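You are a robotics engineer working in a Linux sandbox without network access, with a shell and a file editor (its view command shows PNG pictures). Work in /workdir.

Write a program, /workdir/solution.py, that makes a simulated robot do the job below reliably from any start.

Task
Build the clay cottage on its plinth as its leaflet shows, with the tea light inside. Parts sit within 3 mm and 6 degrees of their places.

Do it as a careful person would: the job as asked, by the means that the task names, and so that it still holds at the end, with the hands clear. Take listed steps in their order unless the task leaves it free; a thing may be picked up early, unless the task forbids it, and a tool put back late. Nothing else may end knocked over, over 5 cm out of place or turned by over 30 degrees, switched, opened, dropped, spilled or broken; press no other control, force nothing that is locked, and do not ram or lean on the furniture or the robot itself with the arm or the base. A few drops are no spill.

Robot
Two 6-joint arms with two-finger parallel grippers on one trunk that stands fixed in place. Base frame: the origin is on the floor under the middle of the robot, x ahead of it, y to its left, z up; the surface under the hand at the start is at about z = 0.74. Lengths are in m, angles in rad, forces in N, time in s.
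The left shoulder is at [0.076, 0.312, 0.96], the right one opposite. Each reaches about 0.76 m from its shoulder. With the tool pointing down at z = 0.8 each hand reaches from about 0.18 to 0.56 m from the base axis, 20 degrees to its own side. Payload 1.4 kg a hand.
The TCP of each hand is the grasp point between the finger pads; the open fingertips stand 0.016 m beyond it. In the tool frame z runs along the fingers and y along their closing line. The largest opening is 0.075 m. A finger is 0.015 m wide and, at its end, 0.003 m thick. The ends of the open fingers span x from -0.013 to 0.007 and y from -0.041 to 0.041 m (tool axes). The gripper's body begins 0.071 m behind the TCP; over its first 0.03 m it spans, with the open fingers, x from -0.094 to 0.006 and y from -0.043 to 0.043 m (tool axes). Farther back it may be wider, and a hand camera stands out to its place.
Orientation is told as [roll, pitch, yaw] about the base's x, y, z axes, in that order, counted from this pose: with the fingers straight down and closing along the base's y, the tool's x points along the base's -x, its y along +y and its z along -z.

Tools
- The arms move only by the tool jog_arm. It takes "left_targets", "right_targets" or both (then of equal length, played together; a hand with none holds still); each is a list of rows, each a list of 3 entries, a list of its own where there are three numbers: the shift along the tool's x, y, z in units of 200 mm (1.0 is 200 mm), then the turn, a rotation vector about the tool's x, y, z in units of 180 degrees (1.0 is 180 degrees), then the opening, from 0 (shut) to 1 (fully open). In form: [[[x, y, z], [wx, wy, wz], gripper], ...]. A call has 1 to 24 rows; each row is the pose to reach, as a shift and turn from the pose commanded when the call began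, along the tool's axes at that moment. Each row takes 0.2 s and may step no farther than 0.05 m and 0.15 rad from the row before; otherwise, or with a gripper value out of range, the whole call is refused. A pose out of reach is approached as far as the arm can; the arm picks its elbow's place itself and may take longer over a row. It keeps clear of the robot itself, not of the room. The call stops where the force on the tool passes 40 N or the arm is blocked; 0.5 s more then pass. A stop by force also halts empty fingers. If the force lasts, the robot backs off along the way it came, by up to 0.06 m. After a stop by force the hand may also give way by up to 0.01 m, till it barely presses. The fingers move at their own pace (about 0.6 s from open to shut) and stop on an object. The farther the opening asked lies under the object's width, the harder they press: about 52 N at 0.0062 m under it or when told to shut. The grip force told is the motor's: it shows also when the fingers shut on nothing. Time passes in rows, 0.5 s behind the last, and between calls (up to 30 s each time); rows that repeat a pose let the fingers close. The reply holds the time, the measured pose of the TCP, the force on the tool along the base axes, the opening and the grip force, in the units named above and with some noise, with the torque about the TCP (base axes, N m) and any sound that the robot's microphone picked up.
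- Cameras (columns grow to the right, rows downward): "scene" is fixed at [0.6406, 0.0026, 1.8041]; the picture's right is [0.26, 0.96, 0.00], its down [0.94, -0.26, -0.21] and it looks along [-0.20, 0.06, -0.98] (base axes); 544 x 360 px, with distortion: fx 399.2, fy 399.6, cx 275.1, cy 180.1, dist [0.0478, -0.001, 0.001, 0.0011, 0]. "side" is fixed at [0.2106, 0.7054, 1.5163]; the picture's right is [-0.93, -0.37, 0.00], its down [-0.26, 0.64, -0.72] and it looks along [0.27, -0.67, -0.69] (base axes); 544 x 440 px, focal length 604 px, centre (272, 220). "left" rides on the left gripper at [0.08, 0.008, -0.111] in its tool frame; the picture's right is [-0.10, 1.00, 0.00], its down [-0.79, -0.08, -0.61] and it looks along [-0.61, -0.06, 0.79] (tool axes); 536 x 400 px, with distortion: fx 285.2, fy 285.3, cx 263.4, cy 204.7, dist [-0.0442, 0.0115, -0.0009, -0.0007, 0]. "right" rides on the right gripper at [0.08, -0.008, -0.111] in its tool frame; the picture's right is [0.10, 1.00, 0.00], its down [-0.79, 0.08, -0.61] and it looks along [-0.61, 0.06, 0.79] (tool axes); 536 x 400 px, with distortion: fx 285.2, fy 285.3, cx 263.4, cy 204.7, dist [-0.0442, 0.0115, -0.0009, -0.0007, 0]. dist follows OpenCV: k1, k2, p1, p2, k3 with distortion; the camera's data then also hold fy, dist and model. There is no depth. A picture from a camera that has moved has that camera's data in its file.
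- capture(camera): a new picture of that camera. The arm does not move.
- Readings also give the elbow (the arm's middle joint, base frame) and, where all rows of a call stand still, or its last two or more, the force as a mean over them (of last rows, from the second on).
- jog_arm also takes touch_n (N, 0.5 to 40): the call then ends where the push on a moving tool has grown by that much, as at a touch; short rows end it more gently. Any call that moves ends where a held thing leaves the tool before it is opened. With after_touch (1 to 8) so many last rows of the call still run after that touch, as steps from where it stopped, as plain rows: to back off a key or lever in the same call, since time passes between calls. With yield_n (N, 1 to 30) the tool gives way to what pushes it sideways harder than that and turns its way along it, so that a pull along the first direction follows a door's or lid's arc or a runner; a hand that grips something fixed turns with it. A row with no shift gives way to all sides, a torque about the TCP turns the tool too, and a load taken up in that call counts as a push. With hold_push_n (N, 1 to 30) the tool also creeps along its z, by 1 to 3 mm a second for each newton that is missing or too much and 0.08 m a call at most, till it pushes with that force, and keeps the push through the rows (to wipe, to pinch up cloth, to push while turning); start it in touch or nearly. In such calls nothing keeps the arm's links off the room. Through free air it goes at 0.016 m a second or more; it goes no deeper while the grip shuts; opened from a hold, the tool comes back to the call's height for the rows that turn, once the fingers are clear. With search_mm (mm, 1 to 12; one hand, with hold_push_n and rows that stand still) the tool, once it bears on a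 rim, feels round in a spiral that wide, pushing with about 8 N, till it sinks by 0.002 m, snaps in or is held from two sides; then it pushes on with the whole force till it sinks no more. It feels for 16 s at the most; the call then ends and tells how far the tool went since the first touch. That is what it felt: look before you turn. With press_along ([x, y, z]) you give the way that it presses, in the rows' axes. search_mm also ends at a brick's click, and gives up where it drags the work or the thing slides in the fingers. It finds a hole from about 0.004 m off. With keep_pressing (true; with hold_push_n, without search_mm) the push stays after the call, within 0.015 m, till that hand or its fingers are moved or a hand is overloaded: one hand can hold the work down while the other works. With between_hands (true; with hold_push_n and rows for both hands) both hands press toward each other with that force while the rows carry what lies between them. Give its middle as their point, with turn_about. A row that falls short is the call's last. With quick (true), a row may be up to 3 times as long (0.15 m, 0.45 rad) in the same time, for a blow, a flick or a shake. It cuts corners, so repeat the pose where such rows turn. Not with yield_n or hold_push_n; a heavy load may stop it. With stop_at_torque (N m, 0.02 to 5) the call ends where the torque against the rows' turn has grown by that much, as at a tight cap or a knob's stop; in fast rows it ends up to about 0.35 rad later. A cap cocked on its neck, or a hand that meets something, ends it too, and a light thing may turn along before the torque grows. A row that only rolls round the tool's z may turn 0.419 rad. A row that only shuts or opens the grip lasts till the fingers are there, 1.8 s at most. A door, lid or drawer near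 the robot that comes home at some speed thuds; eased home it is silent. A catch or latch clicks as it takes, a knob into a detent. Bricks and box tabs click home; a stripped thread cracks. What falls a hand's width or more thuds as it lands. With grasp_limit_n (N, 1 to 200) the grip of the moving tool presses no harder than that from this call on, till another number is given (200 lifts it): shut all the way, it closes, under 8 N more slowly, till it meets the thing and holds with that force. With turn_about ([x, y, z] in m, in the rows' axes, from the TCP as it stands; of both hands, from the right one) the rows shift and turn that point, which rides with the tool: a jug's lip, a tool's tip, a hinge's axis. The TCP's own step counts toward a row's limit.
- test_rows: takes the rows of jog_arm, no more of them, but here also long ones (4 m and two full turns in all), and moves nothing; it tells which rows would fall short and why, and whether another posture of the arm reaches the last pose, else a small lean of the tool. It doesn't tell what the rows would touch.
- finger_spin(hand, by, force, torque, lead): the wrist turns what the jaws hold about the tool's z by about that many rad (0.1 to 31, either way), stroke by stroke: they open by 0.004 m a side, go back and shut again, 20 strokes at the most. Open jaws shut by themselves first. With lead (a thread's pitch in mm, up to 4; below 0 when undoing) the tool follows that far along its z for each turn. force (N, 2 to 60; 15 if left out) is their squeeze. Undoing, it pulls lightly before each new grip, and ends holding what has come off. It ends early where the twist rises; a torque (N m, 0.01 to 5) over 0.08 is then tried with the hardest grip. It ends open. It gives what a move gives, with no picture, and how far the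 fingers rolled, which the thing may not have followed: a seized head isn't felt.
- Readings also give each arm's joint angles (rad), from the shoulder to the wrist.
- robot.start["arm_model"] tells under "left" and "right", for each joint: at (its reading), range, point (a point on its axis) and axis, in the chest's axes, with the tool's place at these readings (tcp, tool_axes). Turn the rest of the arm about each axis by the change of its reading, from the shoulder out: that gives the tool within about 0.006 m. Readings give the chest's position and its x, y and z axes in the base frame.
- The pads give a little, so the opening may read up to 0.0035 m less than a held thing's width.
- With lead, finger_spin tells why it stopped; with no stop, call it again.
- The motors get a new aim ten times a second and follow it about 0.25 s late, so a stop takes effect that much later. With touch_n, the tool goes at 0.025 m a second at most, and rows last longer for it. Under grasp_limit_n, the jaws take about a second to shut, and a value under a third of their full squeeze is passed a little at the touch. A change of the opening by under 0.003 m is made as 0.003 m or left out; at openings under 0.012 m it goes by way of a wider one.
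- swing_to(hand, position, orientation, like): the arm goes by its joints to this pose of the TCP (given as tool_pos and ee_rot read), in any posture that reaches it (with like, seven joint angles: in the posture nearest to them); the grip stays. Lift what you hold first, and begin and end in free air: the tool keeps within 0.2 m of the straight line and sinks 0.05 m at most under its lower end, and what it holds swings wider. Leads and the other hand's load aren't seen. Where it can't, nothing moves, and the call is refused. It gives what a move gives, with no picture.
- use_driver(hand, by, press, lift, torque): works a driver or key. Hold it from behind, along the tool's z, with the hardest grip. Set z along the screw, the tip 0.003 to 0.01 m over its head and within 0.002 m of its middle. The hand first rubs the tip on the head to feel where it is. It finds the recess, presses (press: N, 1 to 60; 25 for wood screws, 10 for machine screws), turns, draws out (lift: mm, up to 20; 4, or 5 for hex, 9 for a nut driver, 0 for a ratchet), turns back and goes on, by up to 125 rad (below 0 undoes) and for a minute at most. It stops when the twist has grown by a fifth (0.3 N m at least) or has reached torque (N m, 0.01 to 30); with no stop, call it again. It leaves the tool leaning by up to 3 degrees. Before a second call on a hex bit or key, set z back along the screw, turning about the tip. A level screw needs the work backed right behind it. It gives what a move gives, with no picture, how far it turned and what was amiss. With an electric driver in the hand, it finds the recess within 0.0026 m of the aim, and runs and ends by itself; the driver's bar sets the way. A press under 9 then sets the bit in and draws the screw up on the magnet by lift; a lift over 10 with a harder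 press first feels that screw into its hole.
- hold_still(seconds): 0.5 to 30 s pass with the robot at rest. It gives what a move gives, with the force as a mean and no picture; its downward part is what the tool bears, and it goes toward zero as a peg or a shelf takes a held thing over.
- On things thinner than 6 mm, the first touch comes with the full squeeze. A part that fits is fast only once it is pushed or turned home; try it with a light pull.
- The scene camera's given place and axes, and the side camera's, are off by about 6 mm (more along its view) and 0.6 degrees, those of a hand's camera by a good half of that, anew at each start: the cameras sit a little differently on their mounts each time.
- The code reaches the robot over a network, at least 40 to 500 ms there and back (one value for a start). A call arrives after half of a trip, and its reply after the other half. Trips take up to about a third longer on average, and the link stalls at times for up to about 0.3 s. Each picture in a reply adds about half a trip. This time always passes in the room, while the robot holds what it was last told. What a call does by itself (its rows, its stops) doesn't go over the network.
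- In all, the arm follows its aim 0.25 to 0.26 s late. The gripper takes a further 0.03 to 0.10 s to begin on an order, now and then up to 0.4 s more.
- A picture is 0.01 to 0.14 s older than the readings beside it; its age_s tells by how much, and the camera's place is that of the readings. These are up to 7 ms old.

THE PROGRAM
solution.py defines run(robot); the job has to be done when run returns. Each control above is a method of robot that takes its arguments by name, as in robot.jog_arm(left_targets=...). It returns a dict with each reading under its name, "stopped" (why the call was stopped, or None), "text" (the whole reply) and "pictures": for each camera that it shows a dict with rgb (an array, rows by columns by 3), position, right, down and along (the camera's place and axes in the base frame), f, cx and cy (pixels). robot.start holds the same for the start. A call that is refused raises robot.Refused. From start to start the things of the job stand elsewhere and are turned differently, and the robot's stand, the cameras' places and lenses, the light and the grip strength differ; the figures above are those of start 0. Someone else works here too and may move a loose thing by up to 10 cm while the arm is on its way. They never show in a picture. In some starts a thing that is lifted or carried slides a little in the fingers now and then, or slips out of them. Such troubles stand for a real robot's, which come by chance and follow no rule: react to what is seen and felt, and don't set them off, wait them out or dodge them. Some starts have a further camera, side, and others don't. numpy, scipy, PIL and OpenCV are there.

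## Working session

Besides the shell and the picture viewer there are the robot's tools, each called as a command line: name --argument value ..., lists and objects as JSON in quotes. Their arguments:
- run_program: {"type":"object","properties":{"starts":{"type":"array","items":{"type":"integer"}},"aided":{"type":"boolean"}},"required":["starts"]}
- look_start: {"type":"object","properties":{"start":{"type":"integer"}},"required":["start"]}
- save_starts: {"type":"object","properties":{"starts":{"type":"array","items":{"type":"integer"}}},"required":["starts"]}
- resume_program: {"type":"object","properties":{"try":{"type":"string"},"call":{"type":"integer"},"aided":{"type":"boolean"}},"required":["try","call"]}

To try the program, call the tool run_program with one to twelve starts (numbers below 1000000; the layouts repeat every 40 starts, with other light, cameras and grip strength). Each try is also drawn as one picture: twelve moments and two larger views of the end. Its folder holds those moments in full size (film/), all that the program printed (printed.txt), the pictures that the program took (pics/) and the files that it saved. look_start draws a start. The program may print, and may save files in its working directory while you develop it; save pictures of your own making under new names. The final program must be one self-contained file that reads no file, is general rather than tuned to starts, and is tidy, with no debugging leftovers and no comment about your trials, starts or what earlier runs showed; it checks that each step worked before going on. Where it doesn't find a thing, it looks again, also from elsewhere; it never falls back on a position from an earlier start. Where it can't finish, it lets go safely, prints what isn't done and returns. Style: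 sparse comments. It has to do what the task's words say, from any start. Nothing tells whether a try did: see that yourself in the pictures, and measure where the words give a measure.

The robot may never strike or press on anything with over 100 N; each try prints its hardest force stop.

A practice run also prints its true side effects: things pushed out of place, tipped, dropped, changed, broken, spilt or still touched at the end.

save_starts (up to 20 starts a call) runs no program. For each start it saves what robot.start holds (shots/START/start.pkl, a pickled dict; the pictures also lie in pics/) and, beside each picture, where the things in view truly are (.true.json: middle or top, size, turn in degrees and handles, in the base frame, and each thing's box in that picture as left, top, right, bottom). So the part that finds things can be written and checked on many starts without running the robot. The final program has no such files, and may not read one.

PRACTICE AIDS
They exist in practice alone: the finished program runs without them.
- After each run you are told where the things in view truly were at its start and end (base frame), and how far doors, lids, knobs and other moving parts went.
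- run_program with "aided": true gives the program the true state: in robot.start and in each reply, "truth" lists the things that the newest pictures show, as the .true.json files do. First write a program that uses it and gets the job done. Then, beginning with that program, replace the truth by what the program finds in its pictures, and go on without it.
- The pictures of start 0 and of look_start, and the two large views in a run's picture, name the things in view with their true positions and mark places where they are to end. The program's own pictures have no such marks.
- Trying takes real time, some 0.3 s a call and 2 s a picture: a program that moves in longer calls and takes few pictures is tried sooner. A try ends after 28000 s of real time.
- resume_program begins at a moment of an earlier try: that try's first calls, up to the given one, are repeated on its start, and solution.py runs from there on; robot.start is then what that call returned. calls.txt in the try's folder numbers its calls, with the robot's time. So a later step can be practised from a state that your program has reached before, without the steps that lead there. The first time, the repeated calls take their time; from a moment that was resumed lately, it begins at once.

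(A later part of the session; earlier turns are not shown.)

```bash
cd /workdir && ls && wc -l src/*.py && cat mk.sh && cat src/i_job.py
```

```text
bundle.py
calib0.py
chain.py
chain2.py
chain3.py
chk.py
cmp.py
dev0.py
dev1.py
dev2.py
dev_live.py
ed.py
errs.py
exp
exp_arms.py
exp_body.py
exp_ctl.py
exp_fetch.py
exp_ins.py
exp_j4.py
exp_tree.py
faces.py
fit2.py
fitgrip.py
fitkin.py
fitpart.py
fitpl.py
fitsb.py
ins.py
kitpar.py
lay.py
lg.py
lock.py
mk.sh
mont.py
o1.txt
o2.txt
old
oracle.py
pics
plfit.pkl
pv.py
replay.py
runs
rv.py
sbfit.pkl
shots
solution.py
src
src_old1
src_old10
src_old11
src_old2
src_old3
src_old4
src_old5
src_old6
src_old7
src_old8
src_old9
start0
step.py
summ.py
t.py
t2.py
tr.py
trees.py
v
yaws.py
   172 src/a_base.py
   263 src/b_geo.py
   135 src/c_kit.py
   171 src/d_world.py
   404 src/e_view.py
   178 src/f_scene.py
   261 src/g_hand.py
   213 src/h_plan.py
   649 src/i_job.py
  2446 total
#!/bin/bash
cd /workdir; cat src/[a-z]_*.py "$@" > solution.py; python3 -c "exec(open('solution.py').read())"


# ---------------------------------------------------------------- the job

PECKS, TRIES = 6, 18
GROUND = Block(None, np.eye(4))
COVERS = {'tea light': 'roof', 'doorway gable': 'roof', 'window gable': 'roof', 'wall': 'roof', 'roof': 'ridge', 'ridge': 'chimney'}


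def landmarks(model, T, below=np.inf):
    points = model.points[model.points[:, 2] < below]
    return app(T, points[::1 + len(points) // 16])


class Job:
    def __init__(self, robot):
        self.world = World(robot)
        self.hands, self.plinth = self.world.hands, self.world.plinth
        self.parts, self.boards = [self.world[name] for name in PARTS], [self.world[name] for name in STORE]
        self.slides, self.attempts, self.troubles = 0, collections.Counter(), collections.Counter()
        self.dragged = collections.defaultdict(lambda: np.zeros(6))

    def holder(self, part):
        return next((hand for hand in self.hands if hand.held is part), None)

    def riders(self, thing):
        return [part for part in self.parts if part.parent is thing]

    # ------------------------------------------------------------ finding

    def free_hands(self):
        return [hand for hand in self.hands if not hand.held]

    def look_at(self, points, focus, distance=0.24, steepness=50 * DEG, hands=None, **options):
        for _ in range(3):
            hand, T = viewpoint(self.world, hands or self.free_hands(), points, distance, steepness, **options)
            if hand and (norm(log(inv(hand.T) @ T)) < 1e-6 or hand.travel(T, FULL_OPENING)):
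                return self.world.look(hand, focus)
            distance *= 1.15
        raise Trouble('no camera can be brought to see the place')

    def inspect(self, thing):
        """Whether a close look shows the thing where it is thought to be."""
        across, ends_alike = np.zeros(3), thing.kind == 'roof' and thing.parent is None
        for side in -1, 1, -1:
            view = self.look_at(landmarks(thing.model, thing.T), [thing, thing.parent], 0.2 + thing.model.radius / 2, ignore=[thing],
                                across=across, towards=side * ends_alike * thing.T[:3, 0])
            if view.found[thing].absent or view.found[thing].good and (not ends_alike or self.world.face(view, thing)):
                return view.found[thing].good
            across = view.camera.T[:3, 2] * (2, 2, 0) * (not ends_alike)
        return view.found[thing].good

    def views_of_table(self):
        for hand in self.free_hands():
            hand.park()
        yield self.world.look()
        for x, y in itertools.product((0.38, 0.56), (0, 0.22, -0.22)):
            yield self.look_at(np.array([[x, y, TABLE + 0.03]]), [], 0.34, 65 * DEG)

    def locate(self, thing):
        """Makes sure where a thing is, searching the table if it isn't where it was."""
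        if thing.known and self.inspect(thing):
            return
        if thing.parent:
            self.locate(thing.parent)
            if self.inspect(thing):
                return
        thing.lose()
        for view in self.views_of_table():
            if self.world.spot(view, thing) and self.inspect(thing):
                return self.world.unclutter(thing)
            thing.local = None
        raise Trouble(f'the {thing.kind} is nowhere to be seen')

    def get_bearings(self, strict):
        """Finds everything, and lets each arm learn its errors by seeing the plinth from several postures."""
        world = self.world
        for hand in self.hands:
            hand.park()
        world.survey()
        if not self.plinth.known:
            self.locate(self.plinth)
        for hand in self.hands:
            across = np.zeros(3)
            for distance, steepness in (0.32, 65), (0.26, 50), (0.24, 60):
                points = landmarks(self.plinth.model, self.plinth.T)
                view = self.look_at(points, [self.plinth], distance, steepness * DEG, [hand], ignore=[self.plinth], across=across)
                if not view.found[self.plinth].good or strict and any(view.found[board].absent for board in self.boards):
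                    raise Trouble(f'the {hand.side} camera does not see things where they were')
                hand.tool.untried = False
                view.match([hand.body])
                across = view.camera.T[:3, 2] * (2, 2, 0)
            hand.park()
        for thing in world.things.values():
            if thing.parent is None and thing is not self.plinth:
                self.locate(thing)

    # ------------------------------------------------------------ planning

    def places(self, part):
        """The part's free places, each as the thing it rests on and the pose there."""
        if part.kind == 'chimney':
            return [(self.world['ridge'], ON_RIDGE)]
        twins = [other for other in self.parts if other.kind == part.kind and other is not part and other.known]
        return [(self.plinth, place) for place in PLACES[part.kind]
                if all(norm((self.plinth.T @ place - twin.T)[:3, 3]) > 0.012 for twin in twins)]

    def seated(self, part):
        """Whether the part is at one of its places, with something to spare: the less, the harder it is to do better."""
        if part.parent is not self.plinth:
            return False
        error, middle = inv(self.world.socket(part)) @ part.local, part.model.middle * (0, 0, 1)
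        allowed = min(1.9 + 0.2 * self.attempts[part] + 0.2 * bool(self.covers(part)), 3) * MM
        return norm(app(error, middle) - middle) < allowed and norm(log(error)[3:]) < 4.5 * DEG

    def covers(self, part):
        """The parts of a later step that rest on this one or shut it in."""
        return [other for other in self.riders(self.plinth) if other.kind == COVERS.get(part.kind)]

    def gables(self):
        return [part for part in self.riders(self.plinth) if 'gable' in part.kind]

    def holds(self, part):
        """A part in the hand has only the grasp that it is in."""
        hand = self.holder(part)
        return (inv(part.local)[None], np.array([hand.width]), np.zeros(1)) if hand else grasps(part.kind)

    def around(self, part):
        """The other bodies, with those that are seated taken as standing just right."""
        return [Block(body.model, self.plinth.T @ self.world.socket(body)) if body in self.parts and self.seated(body) else body
                for body in self.world.bodies() if body is not part]

    def stand(self, part, T=None, gap=TAKE_GAP, stroke=STROKE):
        return Stand(self.hands, part.kind, part.T if T is None else T, self.around(part), gap, stroke, self.holds(part))

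    def takes(self, part):
        if self.holder(part):
            return np.array([[[0 if hand.held is part else np.inf]] for hand in self.hands])
        return self.stand(part).costs()

    def direct_plan(self, part, noise=0.0):
        takes = self.takes(part)
        plans = [best_plan(self.world, takes, self.stand(part, base.T @ place, LEAVE_GAP, stroke_of(part.kind)), base, noise)
                 for base, place in self.places(part)]
        return min(plans, key=lambda plan: plan.cost)

    def clear_for(self, thing, T, margin, ignore=(), extra=()):
        """Whether a thing would stand on the table at that pose without touching anything."""
        group = [thing, *self.riders(thing)]
        crowd, sides = self.world.crowd([*group, *ignore], extra), ConvexHull(self.world.top).equations
        crowd.floor = 0
        overhang = (app(T, thing.model.verts)[:, :2] @ sides[:, :2].T + sides[:, 2]).max()
        return overhang < 0.01 and crowd.room([Block(body.model, T @ inv(thing.T) @ body.T) for body in group]) > margin - thing.model.fuzz

    def relay_plan(self, part, reserved=()):
        """A move to a free spot on the table, best one from which the part can be taken to its place."""
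        bodies = self.around(part)
        stand = functools.partial(Stand, self.hands, part.kind)
        leaves = np.min([stand(base.T @ place, bodies, LEAVE_GAP, stroke_of(part.kind)).costs().min(2) for base, place in self.places(part)], 0)
        leaves += grasps(part.kind)[2]
        rest = pose((0, 0, TABLE - part.model.verts[:, 2].min()))
        takes, holds = self.takes(part), self.holds(part)
        arriving, leaving = stand(rest, [], TAKE_GAP, holds=holds), stand(rest, [], TAKE_GAP)
        spots = []
        for x, y, yaw in self.world.rng.uniform((0.24, -0.34, -np.pi), (0.6, 0.34, np.pi), (2000, 3)):
            move = pose((x, y, 0), rz(yaw))
            if len(spots) < 200 and self.clear_for(part, move @ rest, 0.016, extra=reserved):
                tight = 2.5 * (not self.clear_for(part, move @ rest, 0.03, extra=reserved))
                there = (takes.min(2) + arriving.costs(move).min(2) + arriving.base_costs).min() + norm(part.T[:2, 3] - (x, y))
                spots.append((tight + there + min((leaving.costs(move).min(2) + leaves).min(), 2 * HOPELESS), tight, move @ rest))
        best = np.inf, None
        for cost, tight, T in sorted(spots, key=cheapness):
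            if cost < best[0]:
                plan = best_plan(self.world, takes, self.stand(part, T), GROUND)
                cost = tight + plan.cost + min((stand(T, bodies, TAKE_GAP).costs().min(2) + leaves).min(), 2 * HOPELESS)
                best = min(best, (cost, plan), key=cheapness)
        if best[0] > 2 * HOPELESS and not (best[1] and (reserved or self.holder(part))):
            raise Trouble(f'no grasp brings the {part.kind} to its place')
        return best[1]

    def rest_plan(self, part):
        """A move that leaves a part safe for later: back in the peg board if it belongs there, else on the table."""
        board, slot = self.world['peg board'], STORE['peg board'].get(part.name)
        if slot is not None:
            target = self.stand(part, board.T @ raised(slot, -0.008 - slot[2, 3]), LEAVE_GAP)
            if (plan := best_plan(self.world, self.takes(part), target, board)).cost < HOPELESS:
                return plan
        return self.relay_plan(part)

    def effort(self, part):
        """How hard the part is to bring to its place, as a function of how its board or the plinth is moved."""
        source = self.stand(part)
        free = PLACES[part.kind] if part.kind == 'chimney' else [place for _, place in self.places(part)]
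        place = free[-part.name.endswith('2')]
        bodies = [self.plinth] + [Block(MODELS[kind], self.plinth.T @ other) for kind, other in finished_before(part.kind) if other is not place]
        target = Stand(self.hands, part.kind, self.plinth.T @ place, bodies, LEAVE_GAP, stroke_of(part.kind))
        takes, leaves = source.costs().min(2), target.costs().min(2)
        if part.parent is None:
            takes = takes.clip(max=2.5)
        elif np.isinf(takes.min()):
            takes = 1 + source.costs(pose(0.2 * (shoulder(np.sign(part.T[1, 3])) - part.T[:3, 3]) * (1, 1, 0))).min(2)

        def cost(thing, move):
            total = takes + target.costs(move).min(2) if thing is self.plinth else source.costs(move).min(2) + leaves
            return min((total + source.base_costs).min(), 2 * HOPELESS)
        return cost

    def efforts(self, thing):
        """The costs of all parts that are still to come from a board or to the plinth, as a function of its pose."""
        parts = [part for part in self.parts if part.known and not self.seated(part) and not self.holder(part)]
        efforts = [self.effort(part) for part in parts if thing in (self.plinth, part.parent)]
        return lambda T: np.array([0] + [effort(thing, T @ inv(thing.T)) for effort in efforts])

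    def bring_near(self, thing, anyway=False):
        """Slides the plinth or a board to where the arms manage its parts better, loose parts making way. Returns whether it did."""
        rng, efforts, is_plinth = self.world.rng, self.efforts(thing), thing is self.plinth
        now = efforts(thing.T)
        if now.max() < AWKWARD and not anyway:
            return False
        loose = [part for part in self.riders(None) if part.known and self.takes(part).min() < AWKWARD]
        inward = np.r_[(0.36, 0 if is_plinth else 0.3 * np.sign(thing.T[1, 3])) - thing.T[:2, 3], 0, 0, 0, 0]
        options = [(np.inf if anyway else now.sum() + now.max() - 1.5, np.zeros(6), [], [])]
        for k in range(400):
            scatter = rng.normal(0, spread(45, 30 * is_plinth) * LEVEL)
            by = scatter + inward * rng.uniform(0, 1) if k < 280 else 0.3 * scatter + min(options, key=cheapness)[1]
            way = [Block(thing.model, moved(thing.T, by * share)) for share in (1, 0.75, 0.5, 0.25)]
            clear = all(self.clear_for(thing, block.T, margin, loose) for block, margin in zip(way, (0.014, 0.01, 0.007, 0.003)))
            if clear and norm(by[:3]) > 0.03 * anyway:
                costs, blocking = efforts(way[0].T), [part for part in loose if Crowd(way, 0).room([part]) < 0.02]
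                trouble = (12 if is_plinth else 25) * norm(by[:3]) + 1.5 * abs(by[5]) + 3 * len(blocking)
                options.append((costs.sum() + costs.max() + trouble, by, way, blocking))
        for cost, by, way, blocking in sorted(options, key=cheapness)[:20]:
            if cost < options[0][0] and self.handle_for(thing, by):
                for part in blocking:
                    self.carry(part, self.relay_plan(part, way))
                return self.slide(thing, by)
        return False

    def make_room(self, part):
        """Slides a board or the plinth away from a loose part that it hems in. Returns whether that would help."""
        options = []
        for thing in self.plinth, *self.boards:
            group = [thing, *self.riders(thing)]
            for angle, length in itertools.product(range(0, 360, 30), (0.025, 0.045)):
                by = np.r_[rz(angle * DEG) @ (length, 0, 0), 0, 0, 0]
                if norm((thing.T - part.T)[:2, 3]) < 0.25 and self.clear_for(thing, moved(thing.T, by), 0.005):
                    bodies = [Block(body.model, moved(body.T, by)) if body in group else body for body in self.world.bodies() if body is not part]
< truncated lines 331-452 >
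...park()
        self.approach(hand, part, start, 0)
        hand.lower(part.T @ start, 0.008)
        hand.follow([hand.pressing(T, T[:3, 3], np.array([0, 0, -0.7])) for T in (part.T @ start, part.T @ end)], 0.005)
        part.loosen(spread((8, 8, 0.5), (0.1, 0.1, 15)))
        hand.withdraw()
        self.locate(part)
        return True

    def supports(self, plan):
        """What may shift under a part that is being put in."""
        return [self.plinth] + [board for board in self.boards if board is plan.base]

    def station(self, part, plan):
        """Sets the other hand to watch the part's foot where it is to go, clear of the arm that carries it."""
        hand, leave = plan.hand, plan.base.T @ plan.leave
        poses = [raised(T, height) for T in (leave, part.T) for height in (0, 0.04, 0.08)]
        poses += [leave @ lead(part.kind, way.hover, way.side)[0] for gate in self.gates(part, plan) for way in self.ways(part, plan, gate)]
        busy = [block for T in poses for block in arm_shape(hand.s, solve_joints(hand.s, T @ plan.take), plan.width + TAKE_GAP)]
        across = (leave @ plan.take @ hand.camera.local)[:3, 2] * (1.5, 1.5, 0)
        try:
            view = self.look_at(landmarks(part.model, raised(leave, 0.008), 0.025), self.supports(plan), 0.24, 30 * DEG,
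                                [self.world.other(hand)], ignore=[part], busy=busy, across=across)
        except Trouble:
            self.world.other(hand).park()
            return
        if view.found[plan.base].absent:
            raise Trouble(f'the {plan.base.kind} is not where it was')

    def pick(self, part, plan):
        hand = plan.hand
        self.grasp(part, plan)
        offset = log(inv(hand.T) @ part.T @ plan.take) * (1, 0, 1, 0, 1, 0)
        part.put(hand.tool, exp(offset) @ inv(plan.take), spread((1, 0.3, 1), (0.6, 1.5, 0.6)))
        hand.held, hand.width = part, plan.width
        hand.withdraw()
        self.world.look(hand)

    def gates(self, part, plan):
        return [ONTO_TABLE] if plan.base is GROUND else GATES[part.kind]

    def ways(self, part, plan, gate):
        """The forms of a gate that the arm can reach, those that leave most room for the part and for the hand first."""
        leave, take, options = plan.base.T @ plan.leave, inv(part.local) if self.holder(part) else plan.take, []
        crowd = Crowd([body for body in self.around(part) if body is not plan.base], 0)
        square = rz(np.arctan2(-take[0, 1], take[1, 1]) * (part.kind in ROUND))
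        for share, a, b in itertools.product((1, 0.5, 0), (1, -1) if gate.hover.tip else (1,), (1, -1) if gate.hover.lean else (1,)):
            way = eased(gate, share)._replace(side=square @ np.diag([a, b, 1]))
            poses = np.array([leave @ lead(part.kind, move, way.side)[0] for move in [way.hover] + [stage[-1] for stage in way.stages[:3]]])
            postures, spares = plan.hand.tool.solve(poses @ take)
            spare = min(spares.min(), 10 * (plan.hand.trunk_room(postures, plan.width) - 0.006))
            if spare > 0.02:
                room = crowd.room([block for T in poses @ take for block in hand_shape(T, plan.width)])
                beside = crowd.room([Block(part.model, T) for T in poses])
                inward = 'gable' in part.kind and b * (inv(plan.leave) @ PLACES['tea light'][0])[1, 3] > 0
                cramped = np.exp(-room / 0.002) + 2 * np.exp(-spare / 0.06)
                options.append((cramped - 100 * min(beside, 0.003) + 0.5 * inward + 3 * (1 - share), way))
        options.sort(key=cheapness)
        return [way for cost, way in options[:2] if cost < options[0][0] + 0.3]

    def watch(self, plan, *focus):
        views = [self.world.look(hand, [*self.supports(plan), *focus]) for hand in (self.world.other(plan.hand), plan.hand)]
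        if all(view.found[plan.base].absent for view in views) or plan.base in self.parts and not self.seated(plan.base):
            raise Trouble(f'the {plan.base.kind} is not where it was')
        return views

    def feel_in(self, part, plan, gate, place):
        """One go at a gate, which is given up as soon as the part's leading corner is held up or strays."""
        hand = plan.hand

        def posture(move):
            offset, corner, force = lead(part.kind, move, gate.side)
            goal = plan.base.T @ place
            return hand.pressing(goal @ offset @ inv(part.local), app(goal @ offset, corner), goal[:3, :3] @ force)

        def miss(move):
            offset, corner, _ = lead(part.kind, move, gate.side)
            return app(inv(plan.base.T @ place) @ part.T, corner) - app(offset, corner)

        hand.lower(plan.base.T @ place @ lead(part.kind, gate.hover, gate.side)[0] @ inv(part.local), 0.008)
        self.watch(plan)
        if norm(miss(gate.hover)[:2]) > 0.007:
            return
        for stage in [[gate.hover] + gate.stages[0]] + gate.stages[1:]:
            whole = hand.follow([posture(move) for move in stage], 0.004)
            gap = miss(stage[-1])
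            if not whole or gap[2] > 0.003 or norm(gap[:2]) > 0.006 and gap[2] > (gate.through + 1 - stage[-1].z) * MM:
                break
        hand.go(hand.T, step=0.008)
        part.loosen(PUSHED / 2)
        hand.tool.loosen(0.7)
        self.watch(plan)

    def insert(self, part, plan, gate):
        """Leads the held part through a gate, trying anew wherever it catches."""
        hand, aside = plan.hand, np.eye(4)
        for peck in range(PECKS):
            if not (ways := self.ways(part, plan, gate)):
                break
            self.feel_in(part, plan, ways[peck % len(ways)], plan.leave @ aside)
            offset = inv(plan.base.T @ plan.leave) @ part.T
            heights = app(offset, sole(part.kind))[:, 2]
            if norm(offset[:2, 3]) > 0.013:
                raise Trouble(f'the {part.kind} has missed its place')
            if heights.max() > gate.through * MM:
                aside = exp(self.world.rng.normal(0, spread(0.6, 0.4) * LEVEL) * (peck > 0))
            elif abs(offset[1, 3]) > (gate.play + 0.25 * peck) * MM:
                aside = aside @ pose((0, -0.7 * offset[1, 3], 0))
            else:
                return
            hand.go(raised(hand.T, max((gate.hover.z + 2) * MM - heights.min(), 0)), step=0.008)
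        if ways:
            hand.go(plan.base.T @ plan.leave @ pose((0, 0, stroke_of(part.kind))) @ inv(part.local), step=0.008)
        raise Trouble(f'the {part.kind} does not go into its place')

    def place(self, part, plan):
        """Brings the held part to a pose on a base, lets go, and sees that it stays there."""
        hand, base, gates = plan.hand, plan.base, self.gates(part, plan)
        entry = plan.leave @ spot(0, 0, gates[0].hover.z + 11)
        expected = base.T @ entry
        hand.reach(hand.over(expected @ inv(part.local), 0.006))
        watched, own = (view.found for view in self.watch(plan))
        if not (watched[part].good or watched[base].good and own[base].good):
            self.station(part, plan)
        if norm((base.T @ entry - expected)[:2, 3]) > 0.01:
            hand.reach(hand.over(base.T @ entry @ inv(part.local), 0.006))
        hand.lower(base.T @ entry @ inv(part.local))
        self.watch(plan)
        if Crowd(self.around(part)).room(hand_shape(base.T @ plan.leave @ inv(part.local), hand.opening)) < -0.001:
            raise Trouble(f'the {part.kind} sits badly in the fingers')
        for gate in gates:
            self.insert(part, plan, gate)
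        part.hand_to(None if base is GROUND else base.root, spread(0.7, 1))
        self.attempts[part] += part.parent is self.plinth
        if part.parent and part.kind not in ('roof', 'ridge'):
            self.world.seat(part)
        hand.held = None
        self.release(hand, hand.width, part)
        if not any(view.found[part].good for view in self.watch(plan, part, *self.gables())):
            self.locate(part)

    def straighten(self, part, noise):
        """Pinches a part that leans or has slid in its place and sets it right. Returns whether it was such a part, and in reach."""
        socket = self.world.socket(part)
        off = (inv(socket) @ part.local)[:3, 3]
        pinned = part.kind in ('roof', 'ridge') and self.covers(part)
        if not (pinned or part.kind in PLATES + TREES) or abs(off[2]) > 0.002 or norm(off) > (0.003 if part.kind in PLATES else 0.005):
            return False
        target = self.stand(part, self.plinth.T @ socket, LEAVE_GAP)
        total = self.takes(part) + target.costs() + target.base_costs[:, None] + self.world.rng.uniform(0, noise, target.closeness.shape)
        h, g, k = np.unravel_index(total.argmin(), total.shape)
        if np.isinf(total[h, g, k]):
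            return False
        hand, plan = self.hands[h], Plan(total[h, g, k], self.hands[h], target.widths[g], target.turns[k] @ target.G[g], None, None)
        self.grasp(part, plan)
        right, in_hand = self.plinth.T @ socket, inv(hand.T) @ part.T
        force = np.array([0, 0, -1.5])
        for _ in range(4):
            hand.follow([hand.pressing(right @ inv(in_hand), right[:3, 3], force)], 0.004)
            short = (right - hand.T @ in_hand)[:3, 3] * (1, 1, 0)
            if not pinned or norm(short) < 0.0008:
                break
            force += 250 * short
        self.world.seat(part)
        part.loosen(spread(1, 0.5) * bool(pinned))
        self.attempts[part] += 1
        self.release(hand, plan.width, part)
        self.locate(part)
        return True

    def carry(self, part, plan):
        self.station(part, plan)
        if not self.holder(part):
            self.pick(part, plan)
        self.place(part, plan)

    # ------------------------------------------------------------ the whole

    def advance(self, part, noise):
        """Takes the next step that brings a part to its place."""
        if part.parent is self.plinth:
            self.locate(part)
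            if self.seated(part) or part.parent is self.plinth and self.straighten(part, noise):
                return
            if self.covers(part):
                while self.covers(part):
                    part = self.covers(part)[0]
                return self.carry(part, self.rest_plan(part))
        if len(self.riders(self.plinth)) < 2 and not self.holder(part) and self.slides < 3 and self.bring_near(self.plinth):
            self.slides += 1
            return
        plan = self.direct_plan(part, noise)
        if part.parent in self.boards and plan.cost > AWKWARD + noise and self.bring_near(part.parent):
            return
        if plan.cost > HOPELESS + noise:
            stuck = np.isinf(self.takes(part).min())
            if stuck and not part.parent and (self.make_room(part) or self.fetch(part) or self.nudge(part)):
                return
            hemmed_in = noise > 1 and (not stuck or norm(part.T[:2, 3] - self.plinth.T[:2, 3]) < 0.25)
            if not self.holder(part) and (part.parent or hemmed_in) and self.bring_near(self.plinth, hemmed_in):
                return
            plan = self.relay_plan(part)
        self.carry(part, plan)

    def next_part(self):
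        """Of the first step that isn't finished, the part in the hand, or else the nearest that gives no trouble."""
        for step in STEPS:
            if parts := [self.world[name] for name in step if not self.seated(self.world[name])]:
                return min(parts, key=lambda part: (not self.holder(part), self.troubles[part] // 3, part.T[0, 3] if part.known else 0))

    def recover(self, part):
        for hand in self.hands:
            if self.world.crowd([hand.held]).room(hand_shape(hand.T, hand.opening)) < 0.02:
                hand.withdraw()
        for hand in self.free_hands():
            hand.park()
        for thing in dict.fromkeys([self.plinth, *self.world.missing(), *(gable for gable in self.gables() if not self.covers(gable)), part]):
            if not self.holder(thing):
                self.locate(thing)

    def review(self):
        """Looks at the cottage from all round, and searches for any part that doesn't show where it should."""
        riders, views = self.riders(self.plinth), []
        outside = [part for part in riders if part.kind not in ('tea light', 'wall') or not self.covers(part)]
        for part in outside:
            part.loosen(spread((0.3, 1, 0.3), 0.3) if part.kind in ('roof', 'ridge') else spread(0.3, 0.7))
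        for angle in 45, 135, 225, 315:
            points = app(self.plinth.T, np.array([[0, 12, 40], [60, 0, 20], [-60, 0, 20]]) * MM)
            views.append(self.look_at(points, [self.plinth, *outside], 0.27, 40 * DEG, ignore=riders, towards=self.plinth.T[:3, :3] @ rz(angle * DEG)[0]))
        for part in outside:
            if any(view.found[part].absent for view in views) and not any(view.found[part].good for view in views):
                self.locate(part)

    def build(self):
        tries, troubles = collections.Counter(), self.troubles
        troubled, reviewed = False, set()
        while (part := self.next_part()) or None not in reviewed:
            tries[part] += not troubled
            if tries[part] + troubles[part] > TRIES:
                return
            stage, held = part and part.kind, next((hand.held for hand in self.hands if hand.held), None)
            try:
                if troubled or self.world.missing():
                    self.recover(part or self.plinth)
                    troubled = False
                elif held and (held is not part or troubles[part] % 2 == 0):
                    self.carry(held, self.rest_plan(held))
                elif stage in {None, *COVERS.values()} - reviewed and not held:
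                    if troubles[part] > 3 or not any(map(self.put_back, self.boards)):
                        self.review()
                        reviewed.add(stage)
                else:
                    reviewed.discard(None)
                    self.advance(part, 0.4 * troubles[part])
            except Trouble as trouble:
                print(f'Trying again: {trouble}.')
                troubles[part] += 1
                troubled = True

    def finish(self):
        """Sets down whatever is still held, takes the hands away and reports."""
        for planner, hand in itertools.product((self.rest_plan, self.relay_plan, self.relay_plan), self.hands):
            with contextlib.suppress(Trouble):
                if hand.held:
                    self.carry(hand.held, planner(hand.held))
                hand.park()
        missing = [part.name for part in self.parts if not self.seated(part)]
        print('Not in place: ' + ', '.join(missing) + '.' if missing else 'The cottage is built.')


def run(robot):
    job = Job(robot)
    for attempt in range(5):
        try:
            job.get_bearings(strict=attempt < 2)
        except Trouble as trouble:
            print(f'Looking again: {trouble}.')
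        else:
            job.build()
            break
    job.finish()
```

```bash
cd /workdir && sed -n 225,360p src/i_job.py
```

```text
            by = scatter + inward * rng.uniform(0, 1) if k < 280 else 0.3 * scatter + min(options, key=cheapness)[1]
            way = [Block(thing.model, moved(thing.T, by * share)) for share in (1, 0.75, 0.5, 0.25)]
            clear = all(self.clear_for(thing, block.T, margin, loose) for block, margin in zip(way, (0.014, 0.01, 0.007, 0.003)))
            if clear and norm(by[:3]) > 0.03 * anyway:
                costs, blocking = efforts(way[0].T), [part for part in loose if Crowd(way, 0).room([part]) < 0.02]
                trouble = (12 if is_plinth else 25) * norm(by[:3]) + 1.5 * abs(by[5]) + 3 * len(blocking)
                options.append((costs.sum() + costs.max() + trouble, by, way, blocking))
        for cost, by, way, blocking in sorted(options, key=cheapness)[:20]:
            if cost < options[0][0] and self.handle_for(thing, by):
                for part in blocking:
                    self.carry(part, self.relay_plan(part, way))
                return self.slide(thing, by)
        return False

    def make_room(self, part):
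        """Slides a board or the plinth away from a loose part that it hems in. Returns whether that would help."""
        options = []
        for thing in self.plinth, *self.boards:
            group = [thing, *self.riders(thing)]
            for angle, length in itertools.product(range(0, 360, 30), (0.025, 0.045)):
                by = np.r_[rz(angle * DEG) @ (length, 0, 0), 0, 0, 0]
                if norm((thing.T - part.T)[:2, 3]) < 0.25 and self.clear_for(thing, moved(thing.T, by), 0.005):
                    bodies = [Block(body.model, moved(body.T, by)) if body in group else body for body in self.world.bodies() if body is not part]
                    options.append((Stand(self.hands, part.kind, part.T, bodies, TAKE_GAP).costs().min() + 10 * length, thing, by))
        return any(self.slide(thing, by) for cost, thing, by in sorted(options, key=cheapness) if cost < HOPELESS)

    def put_back(self, board):
        """Slides a board that is empty back to about where it stood. Returns whether it did."""
        dragged = self.dragged[board]
        if self.riders(board) or norm(dragged[:3]) < 0.036 and abs(dragged[5]) < 18 * DEG:
            return False
        self.locate(board)
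        rests = sorted(self.world.rng.normal(0, spread(14, 5) * LEVEL, (80, 6)), key=lambda rest: norm(rest - 0.15 * dragged))
        ways = [rest - dragged for rest in rests if norm(rest[:3]) < 0.03]
        return any(all(self.clear_for(board, moved(board.T, by * share), 0.003) for share in (1, 0.5)) and self.slide(board, by) for by in ways)

    # ------------------------------------------------------------ handling

    def approach(self, hand, thing, take, opening):
        """Comes down on a thing by eye, to a pose in its frame. From high up it may lie outside the picture."""
        def above(height):
            return thing.T @ raised(take, height) if thing.kind in PLATES else raised(thing.T @ take, height)

        hand.reach(hand.over(raised(above(STROKE), -STROKE), STROKE), opening)
        for height in None, STROKE, 0.022:
            if height:
                hand.lower(above(height))
            found = self.world.look(hand, [thing, thing.parent]).found
            if found[thing].absent or (height or found[thing].edges > 40) and not (found[thing].good or found[thing.parent].good):
                self.world.doubted.add(thing.root)
                raise Trouble(f'the {thing.kind} is not where it was')

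    def grasp(self, part, plan, gap=TAKE_GAP):
        hand = plan.hand
        self.approach(hand, part, plan.take, plan.width + gap)
        for _ in range(3):
            hand.lower(part.T @ plan.take, 0.008)
            self.world.look(hand, [part])
            if (error := norm(log(inv(part.T @ plan.take) @ hand.T)[:3])) < 0.002:
                break
        if error > 0.006:
            raise Trouble(f'the {hand.side} hand does not get round the {part.kind}')
        hand.set_grip(0)
        if not -0.005 < hand.opening - plan.width < max(0.003, gap - 0.01):
            self.release(hand, plan.width, part)
            raise Trouble(f'the fingers missed the {part.kind}')

    def release(self, hand, width, part):
        """Takes the strain off, opens as wide as there is room for, and leaves upwards."""
        crowd = Crowd([body for body in self.world.bodies() if body is not part and body.model.mats[0] not in (LAWN, WOOD)], 0)
        gaps = [gap for gap in (0.012, 0.016, 0.022) if part in self.parts
                and crowd.room([block for h in (0, 0.02) for block in hand_shape(raised(hand.T, h), width + gap)]) > 0.003]
        hand.set_grip(max(width, hand.opening) + max(gaps, default=LEAVE_GAP))
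        hand.withdraw()

    def handle_for(self, thing, by):
        """How to hold a thing to slide it so: a loose part by any hold, a base by free grooves or by a part that stands in it."""
        move, options = moved(thing.T, by) @ inv(thing.T), []
        for handle in [thing] + [part for part in self.riders(thing) if thing is not self.plinth or part.kind in PLATES]:
            if thing in self.parts:
                stand = Stand(self.hands, thing.kind, thing.T, self.around(thing), 2 * TAKE_GAP, holds=scant_holds(thing.kind))
            else:
                stand = self.stand(handle, gap=0.006 if handle is thing else TAKE_GAP)
            total = stand.costs() + stand.costs(move) + stand.base_costs[:, None]
            total += 0 if handle is thing else 15 * norm(handle.local[:2, 3]) + (handle.kind in ROUND)
            h, g, k = np.unravel_index(total.argmin(), total.shape)
            options.append((Plan(total[h, g, k], self.hands[h], stand.widths[g], stand.turns[k] @ stand.G[g], None, None), handle, stand.gap))
        return min((option for option in options if np.isfinite(option[0].cost)), key=lambda option: option[0].cost, default=None)

    def drag(self, hand, thing, by):
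        """Moves a held thing over the table in short steps, each with the force that it has shown to need."""
        start, in_hand, weights = thing.T, inv(hand.T) @ thing.T, np.array([1, 1, 0, 0, 0, 0.08])
        length, done, force = norm(by * weights), 0, 2.5
        for _ in range(12 + int(length / 0.01)):
            share = min(done + 0.012 / length, 1)
            aim = moved(start, by * share)
            hand.follow([hand.pressing(aim @ inv(in_hand), aim[:3, 3], force * by[:3] / length - (0, 0, 1.5))], 0.008)
            felt = difference(hand.T @ in_hand, start) * LEVEL
            thing.put(None, moved(start, felt), spread((3, 3, 0.5), (0.1, 0.1, 3)))
            done = (felt * weights) @ (by * weights) / length ** 2
            if (1 - done) * length < 0.005:
                return
            force = np.clip(force + 120 * (share - done) * length, 0, 10)

    def slide(self, thing, by):
        """Drags a thing over the table. Returns whether a grasp allowed it."""
        if not (hold := self.handle_for(thing, by)):
            return False
        plan, handle, gap = hold
        self.world.other(plan.hand).park()
        self.grasp(handle, plan, gap)
        before = thing.T
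        try:
            self.drag(plan.hand, thing, by)
        finally:
            self.dragged[thing] += difference(thing.T, before) * LEVEL
            self.release(plan.hand, plan.width, handle)
        felt = thing.T
        self.locate(thing)
        self.dragged[thing] += difference(thing.T, felt) * LEVEL
        return True

    def fetch(self, part):
        """Drags a part that no grasp can lift to where one can. Returns whether it did."""
        options = []
        for angle, length in itertools.product(range(0, 360, 30), (0.05, 0.09)):
            by = np.r_[rz(angle * DEG) @ (length, 0, 0), 0, 0, 0]
            there = moved(part.T, by)
            if self.clear_for(part, there, 0.012) and self.clear_for(part, moved(part.T, by / 2), 0.004):
                reach = min(norm(there[:2, 3] - shoulder(hand.s)[:2]) for hand in self.hands)
                options.append((min(self.stand(part, there).costs().min(), 5) + 10 * abs(reach - 0.4), by))
        return any(self.slide(part, by) for _, by in sorted(options, key=cheapness))

    def nudge(self, part):
        """Sweeps aside the near corner of a roof that is beyond any hold, so that its end turns to the arm. Returns whether it could."""
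        hand = min(self.hands, key=lambda hand: norm(part.T[:2, 3] - shoulder(hand.s)[:2]))
```

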